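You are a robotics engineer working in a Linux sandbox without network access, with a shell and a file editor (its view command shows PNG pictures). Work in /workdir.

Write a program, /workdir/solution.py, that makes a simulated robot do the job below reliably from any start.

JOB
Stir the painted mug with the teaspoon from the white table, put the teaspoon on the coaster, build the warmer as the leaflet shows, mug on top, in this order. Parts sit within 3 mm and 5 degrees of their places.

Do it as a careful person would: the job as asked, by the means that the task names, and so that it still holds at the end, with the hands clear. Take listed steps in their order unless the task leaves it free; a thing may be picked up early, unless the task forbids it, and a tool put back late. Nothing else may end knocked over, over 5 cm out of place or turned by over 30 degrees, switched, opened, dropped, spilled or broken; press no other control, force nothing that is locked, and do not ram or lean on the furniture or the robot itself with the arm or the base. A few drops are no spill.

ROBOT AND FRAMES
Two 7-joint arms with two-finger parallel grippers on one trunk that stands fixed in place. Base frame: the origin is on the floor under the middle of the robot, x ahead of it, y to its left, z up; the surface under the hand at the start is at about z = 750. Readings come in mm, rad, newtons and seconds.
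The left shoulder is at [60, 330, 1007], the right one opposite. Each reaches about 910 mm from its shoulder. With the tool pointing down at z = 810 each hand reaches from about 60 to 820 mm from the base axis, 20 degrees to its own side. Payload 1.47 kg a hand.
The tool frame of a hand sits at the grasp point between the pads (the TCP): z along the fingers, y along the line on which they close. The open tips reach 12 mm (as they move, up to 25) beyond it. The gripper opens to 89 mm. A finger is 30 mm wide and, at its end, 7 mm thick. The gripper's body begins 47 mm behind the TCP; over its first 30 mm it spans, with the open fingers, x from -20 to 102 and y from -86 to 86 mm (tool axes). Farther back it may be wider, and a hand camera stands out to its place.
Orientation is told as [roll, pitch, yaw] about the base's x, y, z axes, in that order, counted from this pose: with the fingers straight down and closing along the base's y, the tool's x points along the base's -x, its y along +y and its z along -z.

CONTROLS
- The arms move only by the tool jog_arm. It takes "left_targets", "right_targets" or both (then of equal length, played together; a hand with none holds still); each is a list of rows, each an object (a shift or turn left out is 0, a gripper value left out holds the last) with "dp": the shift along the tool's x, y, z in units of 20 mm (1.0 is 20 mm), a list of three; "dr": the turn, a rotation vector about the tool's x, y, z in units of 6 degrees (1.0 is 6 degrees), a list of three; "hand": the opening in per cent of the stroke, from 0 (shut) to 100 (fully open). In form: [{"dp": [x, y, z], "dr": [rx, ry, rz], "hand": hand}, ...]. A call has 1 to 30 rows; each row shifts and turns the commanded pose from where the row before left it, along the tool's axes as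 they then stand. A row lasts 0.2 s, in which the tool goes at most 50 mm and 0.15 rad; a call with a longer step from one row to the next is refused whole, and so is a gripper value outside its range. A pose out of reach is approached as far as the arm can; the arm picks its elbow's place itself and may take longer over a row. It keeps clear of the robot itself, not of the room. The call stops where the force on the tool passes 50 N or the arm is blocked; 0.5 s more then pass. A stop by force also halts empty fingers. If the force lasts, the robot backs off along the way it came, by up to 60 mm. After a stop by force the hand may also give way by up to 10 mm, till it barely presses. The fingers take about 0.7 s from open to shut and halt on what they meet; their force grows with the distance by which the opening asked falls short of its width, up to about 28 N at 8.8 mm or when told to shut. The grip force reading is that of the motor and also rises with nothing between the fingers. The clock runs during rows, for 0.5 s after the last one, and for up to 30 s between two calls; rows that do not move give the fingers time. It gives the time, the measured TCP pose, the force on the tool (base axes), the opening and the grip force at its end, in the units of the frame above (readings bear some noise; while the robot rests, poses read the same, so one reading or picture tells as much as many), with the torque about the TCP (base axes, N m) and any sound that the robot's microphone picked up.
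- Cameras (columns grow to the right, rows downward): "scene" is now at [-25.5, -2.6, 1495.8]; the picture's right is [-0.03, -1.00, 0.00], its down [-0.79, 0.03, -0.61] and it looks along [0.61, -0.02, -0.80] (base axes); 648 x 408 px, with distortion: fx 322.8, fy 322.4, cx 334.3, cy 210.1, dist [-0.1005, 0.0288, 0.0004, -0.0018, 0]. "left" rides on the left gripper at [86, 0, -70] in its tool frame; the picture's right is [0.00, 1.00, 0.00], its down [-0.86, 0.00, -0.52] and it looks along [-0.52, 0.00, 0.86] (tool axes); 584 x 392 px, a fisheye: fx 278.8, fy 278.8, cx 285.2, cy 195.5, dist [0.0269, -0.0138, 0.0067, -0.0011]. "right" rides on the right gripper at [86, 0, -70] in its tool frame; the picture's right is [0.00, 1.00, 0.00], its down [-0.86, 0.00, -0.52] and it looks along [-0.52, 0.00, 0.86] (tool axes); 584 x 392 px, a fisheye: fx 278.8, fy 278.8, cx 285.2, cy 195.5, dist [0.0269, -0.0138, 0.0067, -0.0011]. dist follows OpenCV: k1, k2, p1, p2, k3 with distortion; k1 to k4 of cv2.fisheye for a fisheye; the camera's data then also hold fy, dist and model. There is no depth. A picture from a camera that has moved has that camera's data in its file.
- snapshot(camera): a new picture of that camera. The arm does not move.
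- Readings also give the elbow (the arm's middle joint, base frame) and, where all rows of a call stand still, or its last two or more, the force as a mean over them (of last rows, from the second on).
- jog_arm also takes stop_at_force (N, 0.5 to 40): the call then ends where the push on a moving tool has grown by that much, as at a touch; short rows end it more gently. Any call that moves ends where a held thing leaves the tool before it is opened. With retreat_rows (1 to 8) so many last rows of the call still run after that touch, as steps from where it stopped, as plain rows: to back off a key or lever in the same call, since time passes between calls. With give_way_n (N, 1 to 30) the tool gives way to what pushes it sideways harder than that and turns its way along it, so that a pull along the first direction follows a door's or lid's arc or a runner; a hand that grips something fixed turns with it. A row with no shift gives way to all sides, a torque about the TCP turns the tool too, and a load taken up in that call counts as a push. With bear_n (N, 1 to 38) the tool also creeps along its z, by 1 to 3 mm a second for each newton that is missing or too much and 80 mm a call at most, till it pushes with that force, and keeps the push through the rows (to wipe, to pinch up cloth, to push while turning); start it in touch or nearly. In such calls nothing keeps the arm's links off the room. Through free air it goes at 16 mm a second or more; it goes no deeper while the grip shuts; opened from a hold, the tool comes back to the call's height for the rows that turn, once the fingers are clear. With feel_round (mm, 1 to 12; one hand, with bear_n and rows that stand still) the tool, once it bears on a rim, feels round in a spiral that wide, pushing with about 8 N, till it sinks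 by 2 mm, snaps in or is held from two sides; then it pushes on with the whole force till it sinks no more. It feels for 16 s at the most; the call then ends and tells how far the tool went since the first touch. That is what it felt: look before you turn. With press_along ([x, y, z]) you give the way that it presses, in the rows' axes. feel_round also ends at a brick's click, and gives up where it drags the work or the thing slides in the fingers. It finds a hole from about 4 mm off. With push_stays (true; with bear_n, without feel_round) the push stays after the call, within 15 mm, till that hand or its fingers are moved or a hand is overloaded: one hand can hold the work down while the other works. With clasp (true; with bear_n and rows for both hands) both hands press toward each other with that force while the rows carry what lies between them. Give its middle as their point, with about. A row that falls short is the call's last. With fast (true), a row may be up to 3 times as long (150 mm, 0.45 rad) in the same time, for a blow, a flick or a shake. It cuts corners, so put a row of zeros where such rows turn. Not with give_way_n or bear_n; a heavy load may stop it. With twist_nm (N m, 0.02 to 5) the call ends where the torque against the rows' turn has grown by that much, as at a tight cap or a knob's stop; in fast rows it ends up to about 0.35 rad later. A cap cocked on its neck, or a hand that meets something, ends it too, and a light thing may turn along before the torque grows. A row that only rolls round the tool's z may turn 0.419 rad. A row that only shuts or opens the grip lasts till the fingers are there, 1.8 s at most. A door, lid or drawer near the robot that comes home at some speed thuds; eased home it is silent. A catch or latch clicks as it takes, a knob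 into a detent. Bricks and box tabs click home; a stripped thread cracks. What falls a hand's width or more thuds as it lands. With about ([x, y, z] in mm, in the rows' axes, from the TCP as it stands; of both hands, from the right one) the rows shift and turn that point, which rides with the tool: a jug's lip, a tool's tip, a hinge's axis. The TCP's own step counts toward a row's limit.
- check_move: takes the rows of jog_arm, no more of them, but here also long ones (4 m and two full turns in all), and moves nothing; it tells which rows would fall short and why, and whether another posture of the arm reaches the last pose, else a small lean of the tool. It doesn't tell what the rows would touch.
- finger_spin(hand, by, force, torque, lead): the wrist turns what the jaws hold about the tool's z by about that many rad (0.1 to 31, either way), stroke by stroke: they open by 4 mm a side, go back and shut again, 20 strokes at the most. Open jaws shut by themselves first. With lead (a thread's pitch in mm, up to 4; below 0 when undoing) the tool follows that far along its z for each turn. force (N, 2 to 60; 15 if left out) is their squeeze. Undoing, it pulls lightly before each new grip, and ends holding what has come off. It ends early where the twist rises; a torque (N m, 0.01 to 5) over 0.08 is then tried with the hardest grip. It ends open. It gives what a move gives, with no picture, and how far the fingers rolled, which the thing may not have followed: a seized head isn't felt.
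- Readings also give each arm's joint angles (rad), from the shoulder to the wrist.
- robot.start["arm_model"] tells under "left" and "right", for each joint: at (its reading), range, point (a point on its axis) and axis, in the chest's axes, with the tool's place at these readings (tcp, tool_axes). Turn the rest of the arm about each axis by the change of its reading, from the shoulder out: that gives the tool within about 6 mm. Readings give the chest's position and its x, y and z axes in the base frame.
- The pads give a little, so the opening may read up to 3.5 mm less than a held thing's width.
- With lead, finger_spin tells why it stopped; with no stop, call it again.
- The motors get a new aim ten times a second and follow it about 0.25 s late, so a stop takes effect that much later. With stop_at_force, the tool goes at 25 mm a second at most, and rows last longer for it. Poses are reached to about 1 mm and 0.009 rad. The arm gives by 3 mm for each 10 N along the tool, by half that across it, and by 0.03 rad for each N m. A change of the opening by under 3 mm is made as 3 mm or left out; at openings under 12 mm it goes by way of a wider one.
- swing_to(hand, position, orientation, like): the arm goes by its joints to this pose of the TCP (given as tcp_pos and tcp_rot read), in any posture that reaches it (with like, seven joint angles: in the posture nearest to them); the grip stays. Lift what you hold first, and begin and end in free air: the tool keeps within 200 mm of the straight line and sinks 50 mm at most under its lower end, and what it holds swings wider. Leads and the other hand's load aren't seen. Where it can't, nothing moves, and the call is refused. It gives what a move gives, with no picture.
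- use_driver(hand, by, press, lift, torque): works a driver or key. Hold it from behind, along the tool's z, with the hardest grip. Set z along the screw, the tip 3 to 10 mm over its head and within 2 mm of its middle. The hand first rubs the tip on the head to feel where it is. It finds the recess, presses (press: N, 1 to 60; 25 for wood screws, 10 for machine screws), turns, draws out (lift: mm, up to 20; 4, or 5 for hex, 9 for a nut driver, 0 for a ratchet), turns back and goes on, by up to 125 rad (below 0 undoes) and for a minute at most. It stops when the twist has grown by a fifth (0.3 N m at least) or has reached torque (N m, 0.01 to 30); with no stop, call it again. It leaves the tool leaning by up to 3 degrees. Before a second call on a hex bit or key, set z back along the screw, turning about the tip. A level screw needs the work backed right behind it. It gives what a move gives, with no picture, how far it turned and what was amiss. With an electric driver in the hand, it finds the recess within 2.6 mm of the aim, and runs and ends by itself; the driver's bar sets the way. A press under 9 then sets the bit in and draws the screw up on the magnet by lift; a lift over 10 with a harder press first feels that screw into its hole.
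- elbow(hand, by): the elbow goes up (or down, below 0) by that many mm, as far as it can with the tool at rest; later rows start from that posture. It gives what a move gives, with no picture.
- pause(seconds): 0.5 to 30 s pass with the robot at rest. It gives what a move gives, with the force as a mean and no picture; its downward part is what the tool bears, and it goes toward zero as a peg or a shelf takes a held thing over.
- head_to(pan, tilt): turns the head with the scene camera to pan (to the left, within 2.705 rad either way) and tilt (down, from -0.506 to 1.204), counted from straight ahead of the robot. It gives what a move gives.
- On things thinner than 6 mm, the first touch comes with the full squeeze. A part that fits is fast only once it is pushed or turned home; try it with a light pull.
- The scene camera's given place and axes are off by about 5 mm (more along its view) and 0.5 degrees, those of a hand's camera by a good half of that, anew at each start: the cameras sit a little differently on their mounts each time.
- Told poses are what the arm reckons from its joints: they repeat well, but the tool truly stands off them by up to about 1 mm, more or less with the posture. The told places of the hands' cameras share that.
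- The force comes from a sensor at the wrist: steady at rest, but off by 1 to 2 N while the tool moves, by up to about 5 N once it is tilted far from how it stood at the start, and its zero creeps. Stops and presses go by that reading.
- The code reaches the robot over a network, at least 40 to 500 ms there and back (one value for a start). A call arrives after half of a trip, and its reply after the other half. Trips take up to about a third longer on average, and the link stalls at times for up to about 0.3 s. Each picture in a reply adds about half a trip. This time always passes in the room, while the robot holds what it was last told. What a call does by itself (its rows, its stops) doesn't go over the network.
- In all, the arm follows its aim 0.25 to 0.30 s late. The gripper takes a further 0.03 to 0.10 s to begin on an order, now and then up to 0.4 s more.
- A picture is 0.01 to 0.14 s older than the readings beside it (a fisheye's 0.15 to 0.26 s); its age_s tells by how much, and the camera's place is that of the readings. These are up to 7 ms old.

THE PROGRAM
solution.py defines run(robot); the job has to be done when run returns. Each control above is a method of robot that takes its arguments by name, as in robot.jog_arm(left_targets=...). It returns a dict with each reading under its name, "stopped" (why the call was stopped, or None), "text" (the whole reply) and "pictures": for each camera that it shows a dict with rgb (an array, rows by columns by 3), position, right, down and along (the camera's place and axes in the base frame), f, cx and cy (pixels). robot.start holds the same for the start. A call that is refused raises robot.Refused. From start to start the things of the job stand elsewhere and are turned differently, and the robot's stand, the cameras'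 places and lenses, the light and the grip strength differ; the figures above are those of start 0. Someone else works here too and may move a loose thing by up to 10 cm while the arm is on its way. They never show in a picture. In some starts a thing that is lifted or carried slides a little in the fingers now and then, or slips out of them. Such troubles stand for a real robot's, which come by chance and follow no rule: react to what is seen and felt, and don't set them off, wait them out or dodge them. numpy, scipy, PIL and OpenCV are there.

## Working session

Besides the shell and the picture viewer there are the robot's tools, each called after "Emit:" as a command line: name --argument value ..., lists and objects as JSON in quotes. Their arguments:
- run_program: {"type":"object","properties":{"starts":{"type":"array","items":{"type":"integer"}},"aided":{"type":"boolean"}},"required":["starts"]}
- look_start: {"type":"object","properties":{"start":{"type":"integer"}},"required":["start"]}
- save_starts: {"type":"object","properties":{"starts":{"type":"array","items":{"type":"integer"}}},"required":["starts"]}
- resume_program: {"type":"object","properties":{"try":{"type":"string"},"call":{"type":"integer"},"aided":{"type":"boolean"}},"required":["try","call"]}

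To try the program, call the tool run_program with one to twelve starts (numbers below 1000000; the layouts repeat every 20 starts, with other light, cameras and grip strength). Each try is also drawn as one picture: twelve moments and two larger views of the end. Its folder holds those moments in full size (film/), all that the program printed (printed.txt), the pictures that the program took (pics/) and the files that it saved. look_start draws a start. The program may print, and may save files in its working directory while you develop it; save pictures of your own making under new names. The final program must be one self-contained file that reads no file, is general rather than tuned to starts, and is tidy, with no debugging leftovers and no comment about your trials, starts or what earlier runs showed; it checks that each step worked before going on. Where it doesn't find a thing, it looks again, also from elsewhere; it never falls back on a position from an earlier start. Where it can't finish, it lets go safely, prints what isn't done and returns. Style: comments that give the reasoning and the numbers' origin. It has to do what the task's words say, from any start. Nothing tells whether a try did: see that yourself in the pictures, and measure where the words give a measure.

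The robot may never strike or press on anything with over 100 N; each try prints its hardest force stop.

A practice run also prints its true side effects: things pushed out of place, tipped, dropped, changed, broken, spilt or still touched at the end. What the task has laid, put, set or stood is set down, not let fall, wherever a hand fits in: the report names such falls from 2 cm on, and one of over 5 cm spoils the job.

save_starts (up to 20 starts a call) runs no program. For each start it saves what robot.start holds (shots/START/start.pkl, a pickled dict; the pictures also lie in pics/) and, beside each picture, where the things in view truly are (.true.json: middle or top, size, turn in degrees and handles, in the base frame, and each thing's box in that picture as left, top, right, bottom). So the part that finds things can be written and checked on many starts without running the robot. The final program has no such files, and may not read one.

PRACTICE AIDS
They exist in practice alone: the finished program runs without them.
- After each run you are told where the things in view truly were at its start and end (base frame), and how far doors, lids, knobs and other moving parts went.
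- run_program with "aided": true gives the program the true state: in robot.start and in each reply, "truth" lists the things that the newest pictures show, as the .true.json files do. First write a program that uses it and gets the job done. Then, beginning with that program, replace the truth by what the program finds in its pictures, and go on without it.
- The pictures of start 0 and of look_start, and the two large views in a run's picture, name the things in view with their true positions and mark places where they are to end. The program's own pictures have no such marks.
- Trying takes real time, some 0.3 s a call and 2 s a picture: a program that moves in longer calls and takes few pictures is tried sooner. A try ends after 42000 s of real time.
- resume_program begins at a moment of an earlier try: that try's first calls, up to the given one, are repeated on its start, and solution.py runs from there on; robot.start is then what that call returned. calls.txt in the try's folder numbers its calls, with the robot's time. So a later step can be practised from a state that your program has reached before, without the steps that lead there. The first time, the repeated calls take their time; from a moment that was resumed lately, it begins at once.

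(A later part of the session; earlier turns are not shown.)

```bash
cd /workdir && cat src/4_arm.py src/5_plan.py
```

```text
# ---------------------------------------------------------------------- arms

FINGERS_DOWN = np.diag([-1.0, 1.0, -1.0])   # the tool's axes at roll = pitch = yaw = 0
WRIST = 247.0                               # behind the TCP
PROHIBITIVE = 100.0

# For each way to hold a thing: the opening to come with and the one to ask for; the range in which the
# opening reads while it is held; and whether it is too low to be aimed at, so that the tips feel for the ground.
Hold = collections.namedtuple('Hold', 'wide shut least most low', defaults=[False])
HOLDS = {
    'teaspoon': Hold(28, 0, 1.0, 13, True),
    'tipped teaspoon': Hold(30, 0, 1.0, 13),
    'tea light': Hold(52, 31, 34, 41),      # half the full squeeze, for its thin cup
    'leg': Hold(25, 0, 9, 15),
    'tipped leg': Hold(28, 0, 9, 15, True),
    'leg by its ends': Hold(82, 0, 58, 73, True),
    'grate': Hold(18, 0, 1.2, 6),
    'mug': Hold(STROKE, 0, 72, 85),
}


def over(value, easy, limit):
    """A cost that is 0 up to `easy`, 1 at `limit`, and prohibitive past it."""
    part = np.maximum((value - easy) / (limit - easy), 0)
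    return part ** 2 + PROHIBITIVE * (part > 1) * part


class Arm:
    """One arm. Rows count from the commanded pose, so that is kept here."""

    def __init__(self, robot, side):
        self.robot, self.side, self.reply = robot, side, robot.start
        self.command = self.pose
        self.load = self.hold = None
        self.balked = []        # poses that it failed to reach
        self.lens = robot.start['pictures'][side]
        self.camera, self.mount_error = inv(self.pose) @ camera_pose(self.lens), np.eye(4)
        self.out = 1 if side == 'left' else -1
        self.shoulder = np.array([60.0, 330.0 * self.out, 1007.0])
        # Far enough to the side for the other arm to have the whole table, with the upper arm upright.
        self.rest = shift(400, 640 * self.out, 1080) @ aim(20 * self.out, 0)

    def call(self, control, **arguments):
        try:
            return getattr(self.robot, control)(**arguments)
        except self.robot.Refused as refusal:
            raise Trouble(f'{control} was refused: {refusal}') from refusal

    def read(self, name):
        return np.array(self.reply[f'{self.side}_{name}'], float)

    @property
    def pose(self):
        return frame(self.read('tcp_pos'), Rotation.from_euler('xyz', self.read('tcp_rot')).as_matrix() @ FINGERS_DOWN)

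    @property
    def width(self):
        return float(self.read('width'))

    @property
    def is_wound(self):
        """As the upper arm passes the vertical, joints 1 and 3 may turn against each other, up to their stops."""
        return abs(self.read('joint angles') - self.plain_joints(self.pose))[[0, 2]].max() > 1.4

    @property
    def bulk(self):
        """Points on the hand and its load, in the tool's frame."""
        load = [] if self.load is None else [carry(self.load.local, self.load.skin)]
        return np.vstack([finger_points(round(self.width)), body_points(round(self.width))] + load)

    def plain_joints(self, pose):
        """Roughly the joint angles with the arm in the upright plane through a pose."""
        return [-self.out * np.radians(bearing(pose[:3, 3] - self.shoulder)), 0, 0, 1.9, 0, 1.2, 0]

    def posture(self, poses):
        """The wrist's place and a cost for each pose, with the elbow up.

        From arm_model: upper arm 297.7, forearm 351.2 with its axis 12.7 deg
        below that line; the wrist lies 76 off the tool's axis.
        Costly are a stretched or folded arm, the last joint's stop (175
        deg), a wrist near the trunk, and a straight wrist, near which joints
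        5 and 7 wind up."""
        along = poses[:, :3, 2]
        flange = poses[:, :3, 3] - WRIST * along - self.shoulder
        forearm = unit(flange * (1, 1, 0))
        for _ in range(6):
            outward = unit(forearm - dot(forearm, along)[:, None] * along)
            wrist = flange - 76 * outward
            span = norm(wrist, axis=1)
            level = unit(wrist * (1, 1, 0))
            bend = np.arccos(np.clip((span ** 2 + 351.2 ** 2 - 297.7 ** 2) / (2 * 351.2 * span), -1, 1))
            slope = (np.arcsin(wrist[:, 2] / span) - bend - np.radians(12.7))[:, None]
            forearm = np.cos(slope) * level + np.sin(slope) * Z
        joint5 = angle(np.cross(forearm, along), np.cross(Z, level))
        joint6 = angle(forearm, along)
        joint7 = angle(outward, poses[:, :3, 0])
        cost = over(joint6, 135, 160) + 3 * (over(span, 570, 640) + over(-span, -330, -240) + over(joint5, 70, 125)
                                             + over(-joint6, -35, -15) + over(joint7, 135, 167)
                                             + over(-wrist[:, 0], -200, -110))
        for pose in self.balked:
            cost += 30 * np.exp(-(unlikeness(poses, pose) / 100) ** 2)
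        return wrist + self.shoulder, cost

    def rows(self, poses, **more):
        steps = [inv(before) @ after for before, after in zip([self.command] + poses, poses)]
        return {f'{self.side}_targets': [
            {'dp': (step[:3, 3] / 20).tolist(),
             'dr': (Rotation.from_matrix(step[:3, :3]).as_rotvec(degrees=True) / 6).tolist(), **more} for step in steps]}

    def can_follow(self, poses):
        every = max(3, len(poses) // 25 + 1)
        with contextlib.suppress(Trouble):
            return 'fall short' not in self.call('check_move', **self.rows(poses[::-every][::-1]))['text']
        return False

    def is_at(self, pose):
        distance, turned = gap(pose, self.pose)     # the arm gives by 0.3 mm for each newton
        return distance < 2.5 + 0.4 * norm(self.read('contact_force')) and turned < 2

    def jog(self, poses, touch=None, **more):
        """One call of jog_arm. Tells whether it ended at a touch."""
        start, options = self.command, {} if touch is None else {'stop_at_force': touch}
        self.reply = self.call('jog_arm', **self.rows(poses, **more), **options)
        self.command, stopped = poses[-1], self.reply['stopped']
        if stopped:
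            # The command now lies on the way, as far along as the tool got.
            way = np.array([pose for a, b in zip([start] + poses, poses) for pose in [a] + line(a, b, 0.2, 0.2)])
            nearest = way[unlikeness(way, self.pose).argmin()]
            self.command = nearest if self.is_at(nearest) else self.pose
        self.check_load()
        if stopped and touch is None:
            raise Trouble(f'the {self.side} arm was stopped: {stopped}')
        return bool(stopped)

    def follow(self, poses, touch=None, again=True):
        """Go through the poses; with `touch`, only until the force has grown by
        that much. Tells whether it ended at such a touch."""
        for first in range(0, len(poses), 30):
            part = poses[first:first + 30]
            if self.jog(part, touch):
                return True
            if not self.is_at(part[-1]):
                self.jog(part[-1:] * 4)     # it may merely lag
            if not self.is_at(part[-1]):
                self.command = self.pose    # as the robot does when it falls short
                if not again:
                    self.balked.append(poses[-1])
                    raise Trouble(f'the {self.side} arm fell short')
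                # An elbow that has drifted aside runs joints into their stops.
                self.reply = self.call('elbow', hand=self.side, by=300)
                rest = poses[first + unlikeness(np.array(part), self.command).argmin():]
                return self.follow(line(self.command, rest[0], 10, 4) + rest, touch, False)
        return False

    def move(self, pose, step=10.0, touch=None, wait=0):
        return self.follow(line(self.command, pose, step) + [pose] * wait, touch)

    def miss(self, pose):
        """How far the load's foot, or else the TCP, is from where it would be with the tool at a pose."""
        return ((self.pose - pose) @ (np.eye(4) if self.load is None else self.load.local))[:3, 3]

    def approach(self, pose, touch):
        """Go to a pose by the readings, since the command drifts from them by a mm or two."""
        for _ in range(3):
            self.command = self.pose
            if norm(self.miss(pose)) > 0.5 and self.move(pose, 5, touch, wait=1):
                return True
        self.command = self.pose
        return False

    def rise(self, height, **how):
        return self.move(raised(self.command, height), **how)

    def set_opening(self, opening):
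        self.jog([self.command], hand=100 * min(opening, STROKE) / STROKE)

    def swing(self, pose):
        """Go by the joints; if it can, into the posture that `posture` reckons with."""
        target = {'hand': self.side, 'position': pose[:3, 3].tolist(),
                  'orientation': Rotation.from_matrix(pose[:3, :3] @ FINGERS_DOWN).as_euler('xyz').tolist()}
        try:
            self.reply = self.call('swing_to', like=self.plain_joints(pose), **target)
        except Trouble:
            self.reply = self.call('swing_to', **target)
        self.command = pose if self.is_at(pose) else self.pose
        self.check_load()

    def check_load(self):
        """Shut jaws that have closed further have lost what they held."""
        if self.load is not None and self.width < HOLDS[self.hold].least:
            thing, self.load, self.hold = self.load, None, None
            thing.lose()
            raise Trouble(f'the {thing.kind} slipped out of the fingers')

    def let_go(self, support=None):
        if self.load is not None:
            self.load.ride_on(support)
        self.load = self.hold = None
        self.set_opening(self.width + 14)

    def look(self):
        return View(self, self.call('snapshot', camera=self.side)['pictures'][self.side])

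    def calibrate(self, views):
        """Find how the camera sits on its mount, from where it sees the open fingers."""
        hand = Thing('hand', np.eye(4), solids=fingers(STROKE), edges=[(finger_edges(self.width), DARK)])
        views = [copy.copy(view) for view in views]
        for view in views:      # as if the tool stood at the origin
            view.told, view.screens = self.camera, []
        fit(hand, views, [], (2, 2, 4, 0, 0, 0.2), self.camera)
        self.mount_error = inv(self.camera) @ inv(hand.pose) @ views[0].pose

    def align(self, views, landmarks, things):
        """The fingers don't tell a tilted camera from a shifted one. So it is turned about
        the TCP, by least squares, until its views agree on where things stand on the table."""
        rows = [np.eye(3, 4) * 0.7 / 0.3]      # sightings err by 0.7 mm, mounts by 0.3 degrees
        for thing in landmarks:
            was, sightings = raised(thing.pose, TABLE - thing.place[2]), []
            for view in views:
                thing.pose = was
                if view.share(thing, things) > 0.7 and fit(thing, [view], things, (3, 3, 0, 0, 0, 3)) > 0.6:
                    spot = carry(thing.pose, LOOKS[thing.kind].spot)
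                    ray, moves = spot - view.pose[:3, 3], np.radians(np.cross(view.tool[:3, :3].T, spot - view.tool[:3, 3]))
                    sightings.append(np.vstack([moves - moves[:, 2:] * ray / ray[2], spot]).T)
            thing.pose = was
            rows += [sighting - np.mean(sightings, axis=0) for sighting in sightings]
        rows = np.vstack([row for row in rows if norm(row[:, 3]) < 5])
        tilt = np.linalg.lstsq(rows[:, :3], -rows[:, 3], rcond=None)[0]
        self.mount_error = inv(self.camera) @ turn(tilt, 1) @ self.camera @ self.mount_error


# ------------------------------------------------------------------ planning

HEADINGS = range(0, 360, 15)


def pinch(x, y, floor, heading, tilt, width):
    """A grip on something low: the tips' lowest corner stays at `floor`, and the
    part of the pads that reaches deepest comes over (x, y)."""
    tip = tip_reach(width)
    tool = aim(heading, tilt)
    pad = carry(tool, (-np.clip(tilt / 2.5, -11, 11), 0, tip - 3))
    lowest = carry(tool, [(-15, 0, tip), (15, 0, tip)])[:, 2].min()
    return shift(x - pad[0], y - pad[1], floor - lowest) @ tool


def grips_for(thing, hold):
    """Grips of one sort: (the tool's pose in the thing's frame, a cost).
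    Leaning the hand adds up to 150 mm of reach, but upright is preferred."""
    leans = [(tilt, (tilt / 40) ** 2) for tilt in (0, 12, 24, 36, 48)]
    if thing.state == 'tipped leg':
        axis = thing.pose[:3, 2]
        under = (inv(thing.pose) @ frame(thing.place) @ turn(Z, bearing(axis)) @ turn(Y, angle(axis, Z) - 90)
                 @ shift(z=-6))
        if hold == 'leg by its ends':       # to get it away from what it has rolled against
            return [(under @ pinch(LEG_TOP / 2, 0, 0.5, heading, tilt, LEG_TOP), cost)
                    for heading in (90, -90) for tilt, cost in leans]
        # The hand makes a quarter turn to stand it up, which only those grips allow that lean over the pin.
        return [(under @ pinch(along, 0, 0.5, heading, tilt, 12), 0)
                for along in (47, 20) for heading in (0, 180) for tilt in (-36, -30, -21, -12, 0, 24, 48, 60)]
    if thing.kind == 'teaspoon':
        # By the handle's edges. On the table its end lies too flat for the pads, which stop
        # short of the tips; from 38 mm behind the middle on it is 4 to 9 mm off the table.
        # On the coaster that part lies on the edge, and only the neck is left.
        along = -23 if thing.place[2] < TABLE + 4 else -3
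        return [(pinch(along - min(tilt, 24) / 4, 0, 0.5, heading, tilt * way, 8) if hold == 'teaspoon'
                 else pinch(-60, 0, -7, heading, tilt * way, 8), cost)
                for heading, way in ((0, 1), (180, -1)) for tilt, cost in leans]
    if thing.kind == 'tea light':
        # By its upper part, which stands out of the pocket when it is let go.
        return [(pinch(0, 0, 7, heading, tilt, 38), cost) for heading in HEADINGS for tilt, cost in leans]
    if thing.kind == 'grate':
        return [(pinch(0, y, PLATE + 1.5, heading, tilt, 3), cost)
                for y in (53.5, -53.5) for heading in (0, 180) for tilt, cost in leans]
    if thing.kind == 'mug':
        # Across the body, above the drink's weight, and clear of the handle.
        return [(shift(z=MUG_RIM - 22) @ aim(heading, tilt), cost + abs(wrap(heading)) / 180)
                for heading in HEADINGS if abs(abs(wrap(heading)) - 90) >= 45 for tilt, cost in leans[:4]]
    # At the steepest lean the camera is right over a leg and can't see its foot.
    return [(shift(z=47) @ aim(heading, tilt) @ shift(z=-8), cost + 3 * (tilt > 40))
            for heading in HEADINGS for tilt, cost in leans]


def headroom(poses, points):
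    return carry(poses, points)[..., 2].min(-1) - TABLE


class Goal:
    """Where a thing may be brought: poses in the frame of a support. It goes in by `depth`, under
    a `push`, and may be let go `loose` above its seat. The hand and its load are meant to come
    near the things named for them."""

    def __init__(self, support, seats, depth=0, loose=14, push=4, near_hand=(), near_load=()):
        self.support, self.seats = support, np.array(seats)
        self.depth, self.loose, self.push = depth, loose, push
        self.near_hand, self.near_load = list(near_hand), list(near_hand) + list(near_load) + [support]


def asides(thing):
    """Goals on the table, where both hands reach with ease. A leg may also be laid down there."""
    stances = [np.eye(4)] + [shift(z=6) @ turn(Y, 90)] * (thing.kind == 'leg')
    spots = [shift(x, y) @ turn(Z, heading) for x in (430, 490, 550) for y in range(-210, 211, 70) for heading in HEADINGS[::2]]
    return [Goal(Thing('table', shift(z=TABLE)), spots @ stance) for stance in stances]


class Room:
    """What the hands have to keep clear of, and the poses and moves that do so."""

    def __init__(self, things, arms):
        self.things, self.arms = things, arms
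        self.area = ConvexHull([(x, y) for x in (-100, 300) for y in (-780, 780)])

    def claim(self, thing):
        """Widen the work area, which spans from the robot to the job's things."""
        self.area = ConvexHull(np.vstack([self.area.points[self.area.vertices], carry(thing.pose, thing.skin)[:, :2]]))

    def beyond(self, spots):
        """How far spots lie outside the work area."""
        return (spots[..., :2] @ self.area.equations[:, :2].T + self.area.equations[:, 2]).max(-1)

    def surroundings(self, poses, points):
        """Clearance from what stands round the work area. The jars and the leaflet
        (265 high, leaning back) are taken as one steep bank all round it."""
        spots = carry(poses, points)
        height = spots[..., 2] - TABLE
        return np.maximum(12 + height / 4 - self.beyond(spots), height - 275).min(-1)

    def clearance(self, poses, points, skip=()):
        spots = carry(poses, points)
        return np.min([thing.distance(spots).min(-1) for thing in self.things
                       if thing not in skip and not isinstance(thing.parent, Arm)], axis=0)

    def cost(self, arm, poses, opening, skip):
        """How awkward it is to come down to each pose from above."""
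        wrists, cost = arm.posture(poses)
        cost = np.maximum(cost, arm.posture(raised(poses, 90))[1])
        able = cost < PROHIBITIVE
        if able.any():
            poses, body = poses[able], body_points(opening)
            joints = np.array([frame(wrist) for wrist in wrists[able]])
            room = np.minimum.reduce([self.clearance(poses, body, skip), self.surroundings(poses, body),
                                      self.clearance(joints, [(0, 0, 0)]) - 60,
                                      headroom(poses, body)])
            cost[able] += 6 * over(-room, -28, -3)
            cost[able] += 6 * over(-self.clearance(raised(poses, 3), finger_points(opening), skip), -10, -0.5)
        return cost

    def goal_costs(self, arm, thing, hold, grips, goal):
        """The cost of each grip (rows) with each of the goal's seats (columns)."""
        poses = goal.support.pose @ goal.seats
        tools = (poses[None] @ grips[:, None]).reshape(-1, 4, 4)
        _, first, same = np.unique(tools.reshape(-1, 16).round(2) + 0.0, axis=0, return_index=True, return_inverse=True)
        cost = self.cost(arm, tools[first], HOLDS[hold].wide, [thing] + goal.near_hand)[same.ravel()]
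        room = self.clearance(poses, thing.skin, [thing] + goal.near_load)
        crowding = 6 * over(-room, -90, -15) if goal.support.kind == 'table' else np.clip(1 - room / 25, 0, 2) ** 2
        return cost.reshape(len(grips), -1) + crowding

    def plan(self, thing, hold, goals):
        """The best arm and grip to take a thing and bring it to all goals, or None."""
        grips, liking = map(np.array, zip(*grips_for(thing, hold)))
        # The end of the spoon's handle looks the same from both sides, so either may count as its top.
        poses = [thing.pose] + [thing.pose @ shift(z=3) @ turn(X, 180)] * (hold == 'tipped teaspoon')
        costs = np.array([liking + sum(self.goal_costs(arm, thing, hold, grips, goal).min(1) for goal in goals)
                          + [self.cost(arm, pose @ grips, HOLDS[hold].wide, [thing]) for pose in poses] for arm in self.arms])
        if costs.min() > PROHIBITIVE:
            return None
        arm, side, grip = np.unravel_index(costs.argmin(), costs.shape)
        thing.pose = poses[side]
        return self.arms[arm], grips[grip]

    def seat_costs(self, arm, goal):
        return self.goal_costs(arm, arm.load, arm.hold, inv(arm.load.local)[None], goal)[0]

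    def serves(self, arm, goal):
        return self.seat_costs(arm, goal).min() < PROHIBITIVE

    def vantage(self, arm, thing, near, views):
        """A pose with a free, close view of a thing: in easy reach, little out of
        the way to the pose `near`, and away from where `views` were taken."""
        if arm.hold == 'mug':
            axes = [turn(Z, heading) @ frame(axes=near[:3, :3]) for heading in HEADINGS]
        else:
            axes = [aim(heading_of(near) + heading, tilt) for heading in HEADINGS for tilt in (0, 12, 24, 36, 48)]
        # Just over the fingers' tips, the camera looks along (-0.28, 0, 0.96) of the tool.
        aims = [arm.camera[:3, 3] + distance * np.array(ray) for distance in (190, 240, 300)
                for ray in ((-0.28, 0, 0.96), (0, 0, 1), (-0.28, 0.4, 0.87), (-0.28, -0.4, 0.87))[:4 if arm.load else 2]]
        spot = carry(thing.pose, LOOKS[thing.state].spot)
        poses = np.array([frame(spot) @ tool @ frame(-point) for tool in axes for point in aims])
        cost = arm.posture(poses)[1] + unlikeness(poses, near) / 60
        for view in views:
            cost += 10 * np.exp(-(unlikeness(poses @ arm.camera, view.pose) / 150) ** 2)
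        cost += 3 * over(-self.clearance(poses, arm.bulk), -45, -20) + over(-self.surroundings(poses, arm.bulk), -20, 0)
        cost += over(-headroom(poses, arm.bulk), -45, -25)

        def worth(index):
            sight = Sight(arm, poses[index])
            return 8 * sight.share(thing, self.things) + 4 * sight.sees(spot + 15 * spokes(8)).mean() - cost[index]
        return poses[max(cost.argsort()[:40], key=worth)]

    def routes(self, arm, end):
        """Ways to `end` that rise just as far as needed, cross over and come down: directly
        or by an easy pose in front of the shoulder; with the TCP or, which stretches the
        arm less, with the wrist going straight; and turning either way round."""
        start, bulk = arm.command, arm.bulk
        step, spin = (12, 4) if arm.hold == 'mug' else (30, 7.5) if arm.load is None else (25, 7)
        outward = unit((start[:3, 3] + end[:3, 3] - 2 * arm.shoulder) * (1, 1, 0))
        easy = aim(bearing(outward), 90 - angle(start[:3, 0], Z) if arm.hold == 'mug' else 0)
        easy[:3, 3] = (arm.shoulder + 490 * outward + WRIST * easy[:3, 2]) * (1, 1, 0) + Z * max(start[2, 3], end[2, 3])
        for stops, (back, pace) in itertools.product(([start, end], [start, easy, end]), ((0, 1), (WRIST, 0.6))):
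            for long_ways in itertools.product([False, True], repeat=len(stops) - 1):
                for height in np.arange(TABLE + 25, TABLE + 300, 15):
                    high = [at_least(stop, bulk, height) @ shift(z=-back) for stop in stops]
                    across = np.array(high[:1] + [pose for a, b, long_way in zip(high, high[1:], long_ways) for pose
                                                  in line(a, b, pace * step, pace * spin, long_way)]) @ shift(z=back)
                    if (self.surroundings(across, bulk).min() > 0 and self.clearance(across, bulk).min() > 20
                            and headroom(across, bulk).min() > 20):
                        yield line(start, across[0], step) + list(across[1:]) + line(across[-1], end, step / 2)
                        break

    def go(self, arm, end):
        """Take the first easy route that the arm can follow, else the least awkward. Tells whether there was one."""
        def by_ease():
            awkward = []
            for way in self.routes(arm, end):
                cost = arm.posture(np.array(way))[1].max() + len(way) / 30
                if cost > 5:
                    awkward.append((cost, way))
                else:
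                    yield way
            yield from (way for _, way in sorted(awkward, key=lambda route: route[0]))

        if not arm.is_at(end):
            way = next(filter(arm.can_follow, by_ease()), None)
            if way is None:
                return False
            arm.follow(way + [end])
        return True

    def retire(self, arm):
        """Bring an arm to its rest and unwind it. swing_to may sink and swing wide, so it is done high up."""
        rest = at_least(arm.rest, arm.bulk, TABLE + 300)
        if not self.go(arm, rest):
            with contextlib.suppress(Trouble):
                arm.move(at_least(arm.command, arm.bulk, TABLE + 300), 25)
            if headroom(arm.command, arm.bulk) < MUG_RIM + 70:
                raise Trouble(f'the {arm.side} arm is stuck')
            arm.swing(rest)
        elif arm.is_wound:
            with contextlib.suppress(Trouble):
                arm.swing(rest)

    def travel(self, arm, end):
        """Go to a pose in free air, with the other arm out of the way."""
        for other in self.arms:
            if other is not arm:
                self.retire(other)
        if arm.is_wound and arm.load is None:
            self.retire(arm)
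        if self.go(arm, end):
            return
        if arm.hold != 'mug':
            self.retire(arm)
        if not self.go(arm, end):
            arm.balked.append(end)
            raise Trouble(f'the {arm.side} arm finds no way')

    def withdraw(self, arm):
        """Raise an empty hand until it has the room to open fully, and open it."""
        poses, wide = np.array([raised(arm.command, up) for up in range(20, 200, 10)]), finger_points(STROKE)
        arm.move(poses[np.argmax(self.clearance(poses, np.vstack([arm.bulk, wide, body_points(STROKE)])) > 15)])
        arm.set_opening(STROKE)
```

```bash
cd /workdir && cat src/6_job.py; cat dev/foot.py
```

```text
# ----------------------------------------------------------------------- job

# Places, headings and tilts from which the left hand's camera sees the table, for a
# first and a second round; the right hand's are their mirror images.
SURVEYS = [[(450, 330, 1080, -25, 40), (450, 0, 1080, -20, 40), (600, 150, 1020, -80, 25)],
           [(450, 480, 1060, 10, 30), (330, 150, 1060, -40, 10), (560, 60, 1060, -10, 35)]]
WHOLE_TABLE = np.array([220, -700]), np.array([900, 600])

# The bowl, 28 mm wide, then keeps 5 mm from the mug's wall. The powder's lumps are
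# gone after about 25 turns and the colour is even after 40.
STIR_RADIUS, STIR_TURNS = 18.0, 45

# A leg finds its socket from 1 mm off, which is about how well the hand can aim.
# Shifts for one try after another; the aim is least sure along the camera's view.
PECKS = [(0, 0), (0, 0), (-1.2, 0), (1.2, 0), (0, 1.2), (0, -1.2), (-1.5, 1.2), (1.5, -1.2), (-1.5, -1.2), (1.5, 1.2),
         (-2.6, 0), (2.6, 0)]


class Job:
    def __init__(self, robot):
        self.arms = [Arm(robot, 'left'), Arm(robot, 'right')]
        self.on_table = [Thing(kind) for kind in ('mug', 'base', 'coaster', 'board', 'tea light', 'teaspoon')]
        self.mug, self.base, self.coaster, self.board, self.light, self.spoon = self.on_table
        self.legs = [Thing('leg', shift(x, y, BOARD_TOP), self.board) for x, y in RACK_HOLES]
        self.grate = Thing('grate', shift(45, 0, RAIL_TOP), self.board)
        self.things = self.on_table + self.legs + [self.grate]
        self.room = Room(self.things, self.arms)
        # The spoon stirs with its bowl just under the surface and the fingers over the rim.
        self.dip = Goal(self.mug, [shift(z=DRINK_LEVEL - 18) @ turn(Z, heading) @ turn(Y, 90 - lean) @ frame(-BOWL)
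                                   for heading in HEADINGS for lean in (0, 10)])
        # It is longer than the coaster is wide: 6 mm back, its bowl rests well inside the edge.
        self.lay = Goal(self.coaster, [turn(Z, heading) @ shift(-6, 0, COASTER_TOP) for heading in HEADINGS],
                        push=3, near_hand=[self.coaster])
        self.turns = 0
        self.doubted = None     # the last place from which a thing seemed to have gone

    # -- finding

    def guesses(self, thing, views, corners):
        """Where a loose thing may be: a list of (likelihood, pose)."""
        if thing.kind == 'leg' and thing.lost:
            holes = [self.board.pose @ shift(*hole, BOARD_TOP) for hole in RACK_HOLES]
            holes += [self.base.pose @ shift(*socket, BASE_FLOOR) for socket in SOCKETS]
            return [(0.5, hole) for hole in holes] + likely_legs(thing, views, self.things, *corners, self.room.beyond)
        if thing.kind == 'leg':     # it may lie the other way round
            return [(1.0, thing.pose @ shift(z=LEG_SHOULDER) @ turn(X, 180))] * (thing.state == 'tipped leg')
        guesses = likely_poses(thing, views, self.things, *corners)
        if thing is self.spoon and thing.lost:      # in the mug, leaning on the rim
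            guesses += [(0.5, self.mug.pose @ turn(Z, heading) @ shift(36, 0, MUG_RIM) @ turn(Y, 90 + lean) @ shift(along, 0, -2))
                        for heading in range(0, 360, 10) for lean, along in ((20, 34), (32, 44))]
        return guesses

    def find(self, thing, views, corners=None):
        """Update a thing's pose from the views. A part is looked for at its seat, a loose
        thing also between two corners, or as far round as someone may have moved it."""
        guesses = []
        if thing.parent is None:
            guesses = self.guesses(thing, views, corners or (thing.place[:2] - 220, thing.place[:2] + 220))
        else:
            was = thing.parent.pose
            self.find(thing.parent, views)
            if thing is self.grate and not thing.parent.has_left(was):
                thing.parent.pose = was     # the grate hides too much of it for a better fit
        found = locate(thing, views, self.things, guesses)
        if found:
            thing.lost = False
            self.room.claim(thing)
        if found and thing is self.light and thing.parent is None:
            # Its tilt is measured to some 4 degrees only; unless it hangs over an edge, it stands flat.
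            flat = shift(*thing.place[:2], ground(thing.place, [self.board, self.base, self.coaster]))
            thing.settled = angle(thing.pose[:3, 2], Z) < 9 and gap(flat, thing.pose)[0] < 4
            if thing.settled:
                thing.settle(flat)
        return found

    def survey(self, missing, views=()):
        """Look over the whole table with both hands."""
        views = list(views)
        for stations in SURVEYS:
            for arm in self.arms:
                for x, y, z, heading, tilt in stations:
                    self.room.travel(arm, shift(x, y * arm.out, z) @ aim(heading * arm.out, tilt))
                    views.append(arm.look())
                arm.calibrate(views[-len(stations):])
            missing = [thing for thing in missing if not self.find(thing, views, WHOLE_TABLE)]
            if not missing:
                return views
        raise Trouble(f'the {missing[0].kind} is nowhere to be seen')

    def watch_mug(self, view):
        """The mug is tall enough to be run into if someone moves it, so it is checked in passing."""
        mug, was = self.mug, self.mug.pose
        if mug.parent is None and not mug.lost and view.share(mug, self.things) > 0.7:
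            if locate(mug, [view], self.things):
                mug.pose = was
            else:
                self.find(mug, [view])

    def inspect(self, arm, thing, near, least=1):
        """Measure a thing from close by, in at least so many views; if it isn't seen, look from elsewhere."""
        views = []
        while len(views) < least + 2:
            self.room.travel(arm, self.room.vantage(arm, thing, near, views))
            views.append(arm.look())
            check_grip(views[-1], SLIDES)
            self.watch_mug(views[-1])
            if len(views) >= least and self.find(thing, views):
                return views
        if arm.load is not None:
            raise Trouble(f'the {thing.kind} is not where it was')
        thing.lose()
        if not self.find(thing, views):
            self.survey([thing], views)
        return views

    def last_look(self, arm, thing, views):
        """Just before the hand goes down: the thing must still be there. So close a view
        may be poor, so it isn't held twice against a place that a good view confirms."""
        view, was = arm.look(), thing.pose
        if view.share(thing, self.things) > 0.12:
            if locate(thing, [view], self.things) and not thing.has_left(was):
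                measure(thing, views + [view], self.things)
            else:
                thing.pose = was
                if self.doubted is None or thing.has_left(self.doubted):
                    self.doubted = was
                    raise Trouble(f'the {thing.kind} seems to have been moved')
        return view

    # -- handling

    def choose(self, thing, goals):
        """A plan, its hold and its goals: those asked for or, where a thing lies too awkwardly, a free spot."""
        holds = [thing.state] + ['leg by its ends'] * (thing.state == 'tipped leg')
        for hold, bound_for in [(thing.state, goals)] + [(hold, [aside]) for hold in holds for aside in asides(thing)]:
            if plan := self.room.plan(thing, hold, bound_for):
                return plan, hold, bound_for
        if thing is not self.mug and self.mug.distance(carry(thing.pose, thing.skin)).min() < 80:
            self.set_aside(self.take(self.mug, asides(self.mug)))
        thing.lose()
        raise Trouble(f'no hand had the reach and the room for the {thing.kind}')

    def take(self, thing, goals):
        """Get a thing in hand so that it can go to all goals, if need be by way of a free spot. Returns the arm."""
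        arm = thing.parent
        if isinstance(arm, Arm):
            if all(self.room.serves(arm, goal) for goal in goals):
                return arm
            self.set_aside(arm)
        if thing.lost:      # it takes several views to tell how high and which way it has come to lie
            thing.pose = at_rest(thing, thing.pose, self.things)
            arm = min(self.arms, key=lambda arm: gap(arm.pose, thing.pose)[0])
            self.inspect(arm, thing, arm.command, 3)
        for _ in range(5):
            (arm, grip), hold, bound_for = self.choose(thing, goals)
            was = thing.pose
            views = self.inspect(arm, thing, was @ grip, 1 if hold == thing.kind else 3)
            if not thing.has_left(was):
                self.pick_up(arm, thing, hold, grip, views)
                if bound_for is goals:
                    return arm
                self.set_aside(arm)
        raise Trouble(f'no grip brings the {thing.kind} to its place')

    def pick_up(self, arm, thing, hold, grip, views):
        how, top = HOLDS[hold], thing.top
        arm.set_opening(how.wide)
        self.room.travel(arm, at_least(thing.pose @ grip, finger_points(how.wide), top + 8))
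        self.last_look(arm, thing, views)
        tool = thing.pose @ grip
        arm.approach(at_least(tool, finger_points(how.wide), top + 4), 4)
        if how.low:
            if not arm.move(raised(tool, 4), 4, touch=3):
                arm.move(raised(tool, -5), 1, touch=3)
            arm.rise(0.3 + max(0, tip_reach(how.most) - tip_reach(how.wide)))   # the tips come forward as they shut
        else:
            arm.move(tool, 5, touch=4, wait=1)
        held, arrived = inv(arm.pose) @ tool, gap(arm.pose, tool)[0] < 6
        if arrived:
            arm.set_opening(how.shut)
        if not how.least < arm.width < how.most:
            thing.lose()
            raise Trouble(f'the fingers {"missed" if arrived else "met something on their way to"} the {thing.kind}')
        # The pads centre and align it; only its offset along them remains.
        arm.load, arm.hold, thing.settled = thing, hold, False
        thing.parent, thing.local = arm, frame(held[:3, 3] * (1, 0, 1)) @ inv(grip)
        arm.rise(22, step=5)

    def hover(self, arm, goal, height):
        """The best of a goal's seats, and the tool's pose with its load that high over it."""
        seat = goal.seats[self.room.seat_costs(arm, goal).argmin()]
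        return seat, raised(goal.support.pose @ seat @ inv(arm.load.local), height)

    def set_aside(self, arm):
        aside = min(asides(arm.load), key=lambda goal: not self.room.serves(arm, goal))
        self.room.travel(arm, self.hover(arm, aside, 25)[1])
        arm.rise(-30, step=2, touch=3)
        arm.let_go()
        self.room.withdraw(arm)

    def bring(self, arm, goal, height):
        """Measure a goal's support and carry the load to that height over a seat. Returns the seat and the views."""
        was = goal.support.pose
        views = self.inspect(arm, goal.support, self.hover(arm, goal, 0)[1])
        if goal.support.has_left(was) and not self.room.serves(arm, goal):
            raise Trouble(f'the {goal.support.kind} has been moved out of reach')
        seat, tool = self.hover(arm, goal, height)
        self.room.travel(arm, tool)
        return seat, views

    def take_aim(self, arm, goal, seat, views, slips):
        """The tool's pose that seats its load. With both measured in one picture, the camera's errors cancel."""
        view = self.last_look(arm, goal.support, views)
        check_grip(view, slips)
        score, seen = fit_load(view, (1, 0.4, 1, 0.3, 1, 1) if arm.load is self.mug else (1.2, 0.4, 0.3, 1, 2, 0))
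        if score < 0.55 or arm.load is self.spoon:
            seen = arm.load.pose
        return goal.support.pose @ seat @ inv(seen) @ arm.pose

    def lower(self, arm, goal, tool):
        """Go down to a pose, or as far as the load lets the hand. Returns by how much it is short."""
        end = raised(tool, -3)
        if goal.support in goal.near_hand:      # the tips stay off it
            end = at_least(end, finger_points(arm.width), goal.support.top + 1.5)
        if not arm.approach(raised(tool, goal.depth + 3), goal.push):
            arm.move(end, 1.5, touch=goal.push)
        if goal.loose <= arm.miss(tool)[2] < goal.depth - 3:        # it has entered, but rubs
            arm.move(end, 1.5, touch=2 * goal.push)
        return arm.miss(tool)[2]

    def put(self, arm, goal):
        """Lower the load into a seat, and let go only once it has gone down."""
        thing = arm.load
        seat, views = self.bring(arm, goal, goal.depth + 25)
        slips = SWINGS + SLIDES * (arm.hold == thing.kind)
        for tries, peck in enumerate(PECKS):
            tool = self.take_aim(arm, goal, seat, views, slips)
            views, slips = [], SWINGS       # a try may nudge the support, and it tells a slide by touch
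            if goal.depth:
                tool = frame(carry(turn(Z, heading_of(tool)), (*peck, 0))) @ tool
            short = self.lower(arm, goal, tool)
            astray = thing is self.mug and norm(arm.miss(tool)[:2]) > 0.7 + 0.15 * tries     # nothing guides the mug
            if short < goal.loose and not astray:
                arm.let_go(goal.support)
                thing.local = seat
                self.room.withdraw(arm)
                return seat
            if goal.depth or short < goal.loose:        # it stands on the seat's rim, or on a seat that has none
                thing.pose = raised(thing.pose, goal.depth - short)
            arm.rise(5 + max(0, goal.depth - short), step=5, wait=1)
        raise Trouble(f'the {thing.kind} does not go down into its place')

    def place(self, thing, goal, leeway):
        """Put a thing in its place, and see that it sits there within `leeway` (mm, degrees)."""
        arm = self.take(thing, [goal])
        seat = self.put(arm, goal)
        # A second view tells how deep a part has gone in; a mere shift shows best from above alone.
        self.inspect(arm, thing, arm.command, 2 if goal.depth else 1)
        if np.greater(gap(goal.support.pose @ seat, thing.pose), leeway).any():
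            raise Trouble(f'the {thing.kind} does not sit right')
        thing.settle(seat)

    # -- the steps

    def look_round(self):
        views = self.survey(self.on_table)
        for arm in self.arms:
            arm.align([view for view in views if view.arm is arm], [self.mug, self.base, self.coaster], self.things)
        for thing in self.on_table:
            locate(thing, views, self.things)

    def stir(self):
        arm = self.take(self.spoon, [self.dip, self.lay])
        while self.turns < 2 * STIR_TURNS:
            seat, views = self.bring(arm, self.dip, 95)     # the spoon's tip is then 25 mm over the rim
            self.last_look(arm, self.mug, views)
            tool = self.mug.pose @ seat @ inv(self.spoon.local)
            arm.move(raised(tool, 90))
            if arm.move(tool, 5, touch=4):
                raise Trouble('the teaspoon met something on its way into the mug')
            circle, opening = [frame(STIR_RADIUS * spoke) @ tool for spoke in spokes(6)], min(arm.width, 8)
            for _ in range(max(STIR_TURNS - self.turns, 15) // 5):
                arm.jog(circle * 5)
                self.turns += 5
            # The handle, 8 mm wide, narrows by 0.07 mm for each mm. So it may creep back, and the opening tells how far.
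            self.spoon.local = self.spoon.local @ shift(np.clip((arm.width - opening) / 0.07, -12, 0))
            arm.move(tool, wait=2)
            arm.rise(50, wait=10)       # out of the drink but still in the mug, to drip off
            if is_even(self.inspect(arm, self.mug, arm.command)[-1], self.mug):
                return
        print(f'The drink does not look even, though it has had {self.turns} turns.')

    def lay_spoon(self):
        self.place(self.spoon, self.lay, (11, 180))     # farther back, its handle would reach the table

    def mug_on_top(self):
        # The grate has 1.5 mm of play on its pins, so the mug goes midway between its middle and the base's.
        x, y, _ = carry(inv(self.grate.pose), self.base.place).clip(-1.5, 1.5) / 2
        seats = [shift(x, y, PLATE) @ turn(Z, heading) for heading in (0, 180)]
        self.place(self.mug, Goal(self.grate, seats, loose=12, near_load=self.legs), (2, 3.5))

    def look_back(self):
        """The teaspoon has lain loose all the while, so someone may have moved it."""
        if self.spoon.parent is self.coaster:
            arm = min(self.arms, key=lambda arm: norm(arm.shoulder - self.spoon.place))
            self.inspect(arm, self.spoon, arm.rest)
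        if isinstance(self.spoon.parent, Arm) or gap(self.spoon.pose, self.coaster.pose)[0] > 25:
            self.lay_spoon()

    def steps(self):
        def in_base(x, y, **how):
            seats = [shift(x, y, BASE_FLOOR) @ turn(Z, heading) for heading in HEADINGS]
            return Goal(self.base, seats, BASE_TOP - BASE_FLOOR, **how)

        yield self.look_round
        yield self.stir
        yield self.lay_spoon
        yield lambda: self.place(self.light, in_base(0, 0, loose=11.5, near_hand=[self.base]), (5, 12))
        # Near legs go to far sockets first, so that the others are not in the hand's way.
        shoulder = min((arm.shoulder for arm in self.arms), key=lambda at: norm(self.base.place + self.legs[0].place - 2 * at))
        legs = sorted(self.legs, key=lambda leg: norm(leg.place - shoulder))
        sockets = sorted(SOCKETS, key=lambda socket: -norm(carry(self.base.pose, (*socket, 0)) - shoulder))
        for leg, socket in zip(legs, sockets):
            yield functools.partial(self.place, leg, in_base(*socket, loose=6, push=8), (4, 6))
        on_pins = [shift(z=BASE_FLOOR + LEG_SHOULDER) @ turn(Z, heading) for heading in (0, 90, 180, 270)]
        yield lambda: self.place(self.grate, Goal(self.base, on_pins, LEG_TOP - LEG_SHOULDER, 4, near_load=self.legs), (3.5, 2.5))
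        yield self.mug_on_top
        yield self.look_back

    def free_hand(self, arm):
        if arm.width < STROKE - 3:
            arm.let_go()
            self.room.withdraw(arm)

    def persist(self, step):
        """Do a step; after a trouble, draw back and go at it again, every third time with a new grip."""
        for tries in itertools.count(1):
            try:
                for arm in self.arms:
                    if arm.load is None:
                        self.free_hand(arm)
                    elif tries % 3 == 0:
                        self.set_aside(arm)
                return step()
            except Trouble as trouble:
                if tries == 8:
                    raise
                print(f'{trouble}; trying again')

    def clear_hands(self):
        """Set down what is still held, on a free spot or else right below, and draw back."""
        for arm in sorted(self.arms, key=lambda arm: arm.width):
            if arm.load is not None:
                with contextlib.suppress(Trouble):
                    self.set_aside(arm)
            if arm.load is not None:
                with contextlib.suppress(Trouble):
                    arm.rise(-headroom(arm.command, arm.bulk) - 3, step=3, touch=4)
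            with contextlib.suppress(Trouble):
                self.free_hand(arm)
            with contextlib.suppress(Trouble):
                self.room.retire(arm)


def run(robot):
    job = Job(robot)
    to_do = ['finding the things', 'stirring', 'the teaspoon on the coaster', 'the tea light',
             'leg 1', 'leg 2', 'leg 3', 'leg 4', 'the grate', 'the mug on top', 'the last check']
    try:
        for step in job.steps():
            job.persist(step)
            del to_do[0]
    except Trouble as trouble:
        print(f'Stopped: {trouble}. Not done: {", ".join(to_do)}.')
    finally:
        job.clear_hands()


# ======== dev only: logging (truth, where given, is only logged, never used)
import pickle, time, traceback, sys
np.set_printoptions(precision=1,suppress=True,linewidth=250)
_LOG=open('log.txt','w'); _T0=time.time(); _SHOTS=[]; _J=[]; _TRUTH=[[]]
_NAMES={'teaspoon':'teaspoon','mug':'painted mug','coaster':'coaster','base':'warmer base','board':'warmer board','tea light':'tea light','leg':'warmer leg','grate':'warmer grate'}
_MID={'teaspoon':(0,0,7),'mug':(18.1,0,51.5),'coaster':(0,0,3),'base':(0,0,9),'board':(0,0,12),'tea light':(0,0,11),'leg':(0,0,35),'grate':(0,0,9)}
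_print=print
def log(*a): _print(*a,file=_LOG,flush=True)
def print(*a): _print(*a); log('PRINT',*a)
def _vs(th):
    c=[t for t in _TRUTH[0] if t['name']==_NAMES[th.kind]]
    if not c: return ''
    mid=carry(th.pose,_MID[th.kind]); t=min(c,key=lambda t:norm(t['centre']-mid)); d=mid-t['centre']
    n={'base':4,'grate':4,'board':4,'mug':1,'teaspoon':1}.get(th.kind)
    return f"{'ERR' if norm(d)>3.5 else 'err'} {d} tilt {angle(th.pose[:3,2],Z):.0f}/{t['tilt']}"+(f" dyaw {wrap((bearing(th.pose[:3,0])-t['yaw'])*n)/n:.1f}" if n else '')
def _wrap(owner,name):
    def deco(f):
        old=owner[name] if isinstance(owner,dict) else getattr(owner,name)
        new=lambda *a,**k:f(old,*a,**k)
        owner.__setitem__(name,new) if isinstance(owner,dict) else setattr(owner,name,new)
    return deco
_N=[0]
@_wrap(Arm,'call')
def _(old,s,control,**k):
    _N[0]+=1
    try: r=old(s,control,**k)
    except Trouble as e: log('   .',_N[0],'REFUSED',str(e)[:200]); raise
    if control=='check_move':
        if 'fall short' in r['text']: log('   .',_N[0],'check',r['text'][r['text'].find('('):][:150])
    elif control=='snapshot':
        _TRUTH[0]=r.get('truth',[]); f=sys._getframe(); tags=[]
        while f: tags.append(f.f_code.co_name); th=f.f_locals.get('thing') if f.f_code.co_name in('inspect','last_look') else None; tags+=[_J[0].things.index(th)] if th else []; f=f.f_back
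        tags=[t for t in tags if isinstance(t,int) or t in('survey','inspect','last_look','take','bring','put','place','stir')]
        _SHOTS.append(dict(n=_N[0],side=s.side,tool=s.pose,width=s.width,truth=_TRUTH[0],tag='survey' if tags[:1]==['survey'] else tags,pic={a:b for a,b in r['pictures'][s.side].items() if a!='rgb'},load=s.load and (s.load.kind,s.load.local.copy()),things=[(t.kind,t.pose.copy(),t is s.load) for t in _J[0].things]))
        log('   .',_N[0],'snap',len(_SHOTS)-1,tags)
    else:
        g=lambda n:np.array(r[f'{s.side}_{n}']); P=frame(g('tcp_pos'),Rotation.from_euler('xyz',g('tcp_rot')).as_matrix()@FINGERS_DOWN)
        extra=[l.split('; the commanded')[0].replace('the force on the tool changed by as much as was asked','touch')[:140] for l in r['text'].split('\n') if not l.startswith(('left','right','chest','head','time_s'))]
        log('   .',_N[0],f'{time.time()-_T0:.0f}',r['time_s'],s.side[0],len(k.get(s.side+'_targets',[])) or control,P[:3,3],'h',round(heading_of(P)),'t',round(90-angle(P[:3,0],Z)),'F',g('contact_force'),'w',g('width'),'j',np.degrees(g('joint angles')).round().astype(int),*extra)
    return r
@_wrap(globals(),'locate')
def _(old,th,views,things,guesses=()):
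    was=th.pose; t0=time.time(); _SC.clear(); ok=old(th,views,things,guesses); d=gap(was,th.pose)
    if ok and sys._getframe(2).f_code.co_name=='watch_mug': return ok
    log('LOC' if ok else 'MISS',th.kind,len(views),'views',len(guesses),'guesses','first %.2f best %.2f'%(_SC[0],max(_SC)),'share %.2f'%views[-1].share(th,things),th.place,'moved %.1f %.1f'%d,_vs(th),'%.1fs'%(time.time()-t0)); return ok
_SC=[]
@_wrap(globals(),'fit')
def _(old,*a): s=old(*a); _SC.append(s); return s
@_wrap(globals(),'check_grip')
def _(old,v,slips):
    if not v.load or v.load.state not in('leg','grate','mug'): return v.load and log('held',v.load.kind,_vs(v.load))
    was=v.load.pose; _SC.clear(); old(v,slips); d=gap(was,v.load.pose)
    log('SLID' if d[0]>.01 else 'grip',v.load.kind,'%.2f %.2f'%(_SC[0],max(_SC[1:])),v.load.place-was[:3,3],'%.1f'%d[1],_vs(v.load))
@_wrap(globals(),'fit_load')
def _(old,v,spread,*a):
    sc,P=old(v,spread,*a)
    if not a: log('aim %.2f'%sc,carry(turn(Z,-heading_of(v.tool)),P[:3,3]-v.load.place),'%.1f'%gap(P,v.load.pose)[1])
    return sc,P
_SHORT=False
@_wrap(globals(),'is_even')
def _(old,v,m): r=old(v,m); log('EVEN',r,_J[0].turns); return r or _SHORT
@_wrap(Room,'plan')
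def _(old,s,th,hold,goals):
    t0=time.time(); r=old(s,th,hold,goals)
    if not r: log('PLAN',hold,goals[0].support.kind,None); return r
    a,g=r; G=th.pose@g; log('PLAN',hold,goals[0].support.kind,a.side,round(heading_of(G)),round(90-angle(G[:3,0],Z)),'%.1fs'%(time.time()-t0)); return r
@_wrap(Job,'__init__')
def _(old,s,robot): _J[:]=[s]; old(s,robot)
@_wrap(Job,'put')
def _(old,s,arm,goal):
    n=len(_SHOTS); k=arm.load.kind; r=old(s,arm,goal); log('PUT',k,len(_SHOTS)-n-1); return r
@_wrap(Job,'lower')
def _(old,s,arm,goal,tool): r=old(s,arm,goal,tool); log('DOWN',arm.load.kind,arm.miss(tool)); return r
@_wrap(globals(),'run')
def _(old,robot):
    for side in('left','right'):
        if side not in robot.start.setdefault('pictures',{}): _N[0]+=1; robot.start['pictures'][side]=robot.snapshot(camera=side)['pictures'][side]
    try: old(robot); log('END')
    except Exception: log(traceback.format_exc()); raise
    finally: pickle.dump(_SHOTS,open('shots.pkl','wb'))
```

```bash
cd /workdir && awk 'length>120 {print FILENAME": "FNR": "length": "$0}' src/*; cat dev/ed.py; cat dev/final.py
```

```text
src/2_things.py: 160: 122: HANDLE = [(46, 0, 90.5, 6.1), (55, 0, 90.5, 6), (65.3, 0, 86.3, 5.9), (71, 0, 75.5, 5.9), (74, 0, 63, 5.6)]    # the mug's
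src/2_things.py: 183: 121:     'teaspoon': [(tube([(-68, 0, 1, 3.7), (-48, 0, 1.8, 3.9), (-20, 0, 7.5, 2.4), (10, 0, 12.5, 1.3), (24, 0, 11, 1.7)]),
src/2_things.py: 190: 123:     'base': [(outline(Box((-55.7, 55.7), (-55.7, 55.7), (1.8, BASE_TOP))), BROWN), (rim(Disc(20, (0, BASE_TOP)), 3), DARK)]
src/2_things.py: 199: 124:                    (tube([(0, 0, 63, 2.3), (0, 0, 69, 2)], 0.5), EITHER), (outline(Disc(2, (62, 69.5)), 0.5, [Z]), EITHER)],
src/3_vision.py: 214: 137:     return sorted(map(tuple, np.argwhere((match == ndimage.maximum_filter(match, 21)) & (match > least))), key=lambda cell: -match[cell])
src/3_vision.py: 240: 122:     found = [(likelihood, at_rest(thing, pose, below)) for likelihood, pose in sorted(found, key=lambda one: -one[0])[:4]]
src/3_vision.py: 257: 121:             cv2.fillConvexPoly(free, cv2.convexHull(view.project(carry(thing.pose, solid.skin(10))).astype(np.int32)), 0)
src/3_vision.py: 291: 124:     found = best_of([0.6 * (mean(top, radius < 6) - mean(top, abs(radius - 13) < 3) + mean(body, radius < 7))], [np.eye(4)])
src/3_vision.py: 297: 121:         matches.append(mean(body, (along < 32) & (across < 7)) - mean(body, (abs(along - 48) < 8) & (across < 7)).clip(0)
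src/3_vision.py: 319: 121:         rivals = [other for other in things if other is not thing and thing.kind == 'leg']  # their edges may pass for it
src/4_arm.py: 110: 121:              'dr': (Rotation.from_matrix(step[:3, :3]).as_rotvec(degrees=True) / 6).tolist(), **more} for step in steps]}
src/4_arm.py: 225: 124:                     ray, moves = spot - view.pose[:3, 3], np.radians(np.cross(view.tool[:3, :3].T, spot - view.tool[:3, 3]))
src/5_plan.py: 73: 128:     spots = [shift(x, y) @ turn(Z, heading) for x in (430, 490, 550) for y in range(-210, 211, 70) for heading in HEADINGS[::2]]
src/5_plan.py: 135: 126:                           + [self.cost(arm, pose @ grips, HOLDS[hold].wide, [thing]) for pose in poses] for arm in self.arms])
src/5_plan.py: 157: 121:                 for ray in ((-0.28, 0, 0.96), (0, 0, 1), (-0.28, 0.4, 0.87), (-0.28, -0.4, 0.87))[:4 if arm.load else 2]]
src/6_job.py: 51: 130:             guesses += [(0.5, self.mug.pose @ turn(Z, heading) @ shift(36, 0, MUG_RIM) @ turn(Y, 90 + lean) @ shift(along, 0, -2))
src/6_job.py: 287: 121:             # The handle, 8 mm wide, narrows by 0.07 mm for each mm. So it may creep back, and the opening tells how far.
src/6_job.py: 322: 127:         shoulder = min((arm.shoulder for arm in self.arms), key=lambda at: norm(self.base.place + self.legs[0].place - 2 * at))
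src/6_job.py: 328: 130:         yield lambda: self.place(self.grate, Goal(self.base, on_pins, LEG_TOP - LEG_SHOULDER, 4, near_load=self.legs), (3.5, 2.5))
def sub(n,old,new):
    import glob
    p=glob.glob(f'/workdir/src/{n}_*.py')[0]; s=open(p).read(); assert s.count(old)==1,(s.count(old),old); open(p,'w').write(s.replace(old,new))
def between(n,a,b,new):
    import glob
    p=glob.glob(f'/workdir/src/{n}_*.py')[0]; s=open(p).read(); i=s.index(a); j=s.index(b,i+1) if b else len(s); open(p,'w').write(s[:i]+new+s[j:])
# final errors of a run from the truth logged with the last pictures
exec(open('/workdir/dev/vt.py').read())
for d in runs(sys.argv[1:]):
    T={}
    for s in shots(d)[-4:]:
        for t in true_things(s): T[t.kind]=t
    if 'mug' not in T: continue
    m,g,b=T['mug'],T['grate'],T['base']
    print(d[-3:],'mug-grate %.1f mug-base %.1f grate-base %.1f'%tuple(norm((x.place-y.place)[:2]) for x,y in((m,g),(m,b),(g,b))),'tilts',m.tilt,g.tilt,'z',g.centre[2],'yaw',wrap(2*(bearing(m.pose[:3,0])-bearing(g.pose[:3,0])))/2,wrap(4*(bearing(b.pose[:3,0])-bearing(g.pose[:3,0])))/4)
```

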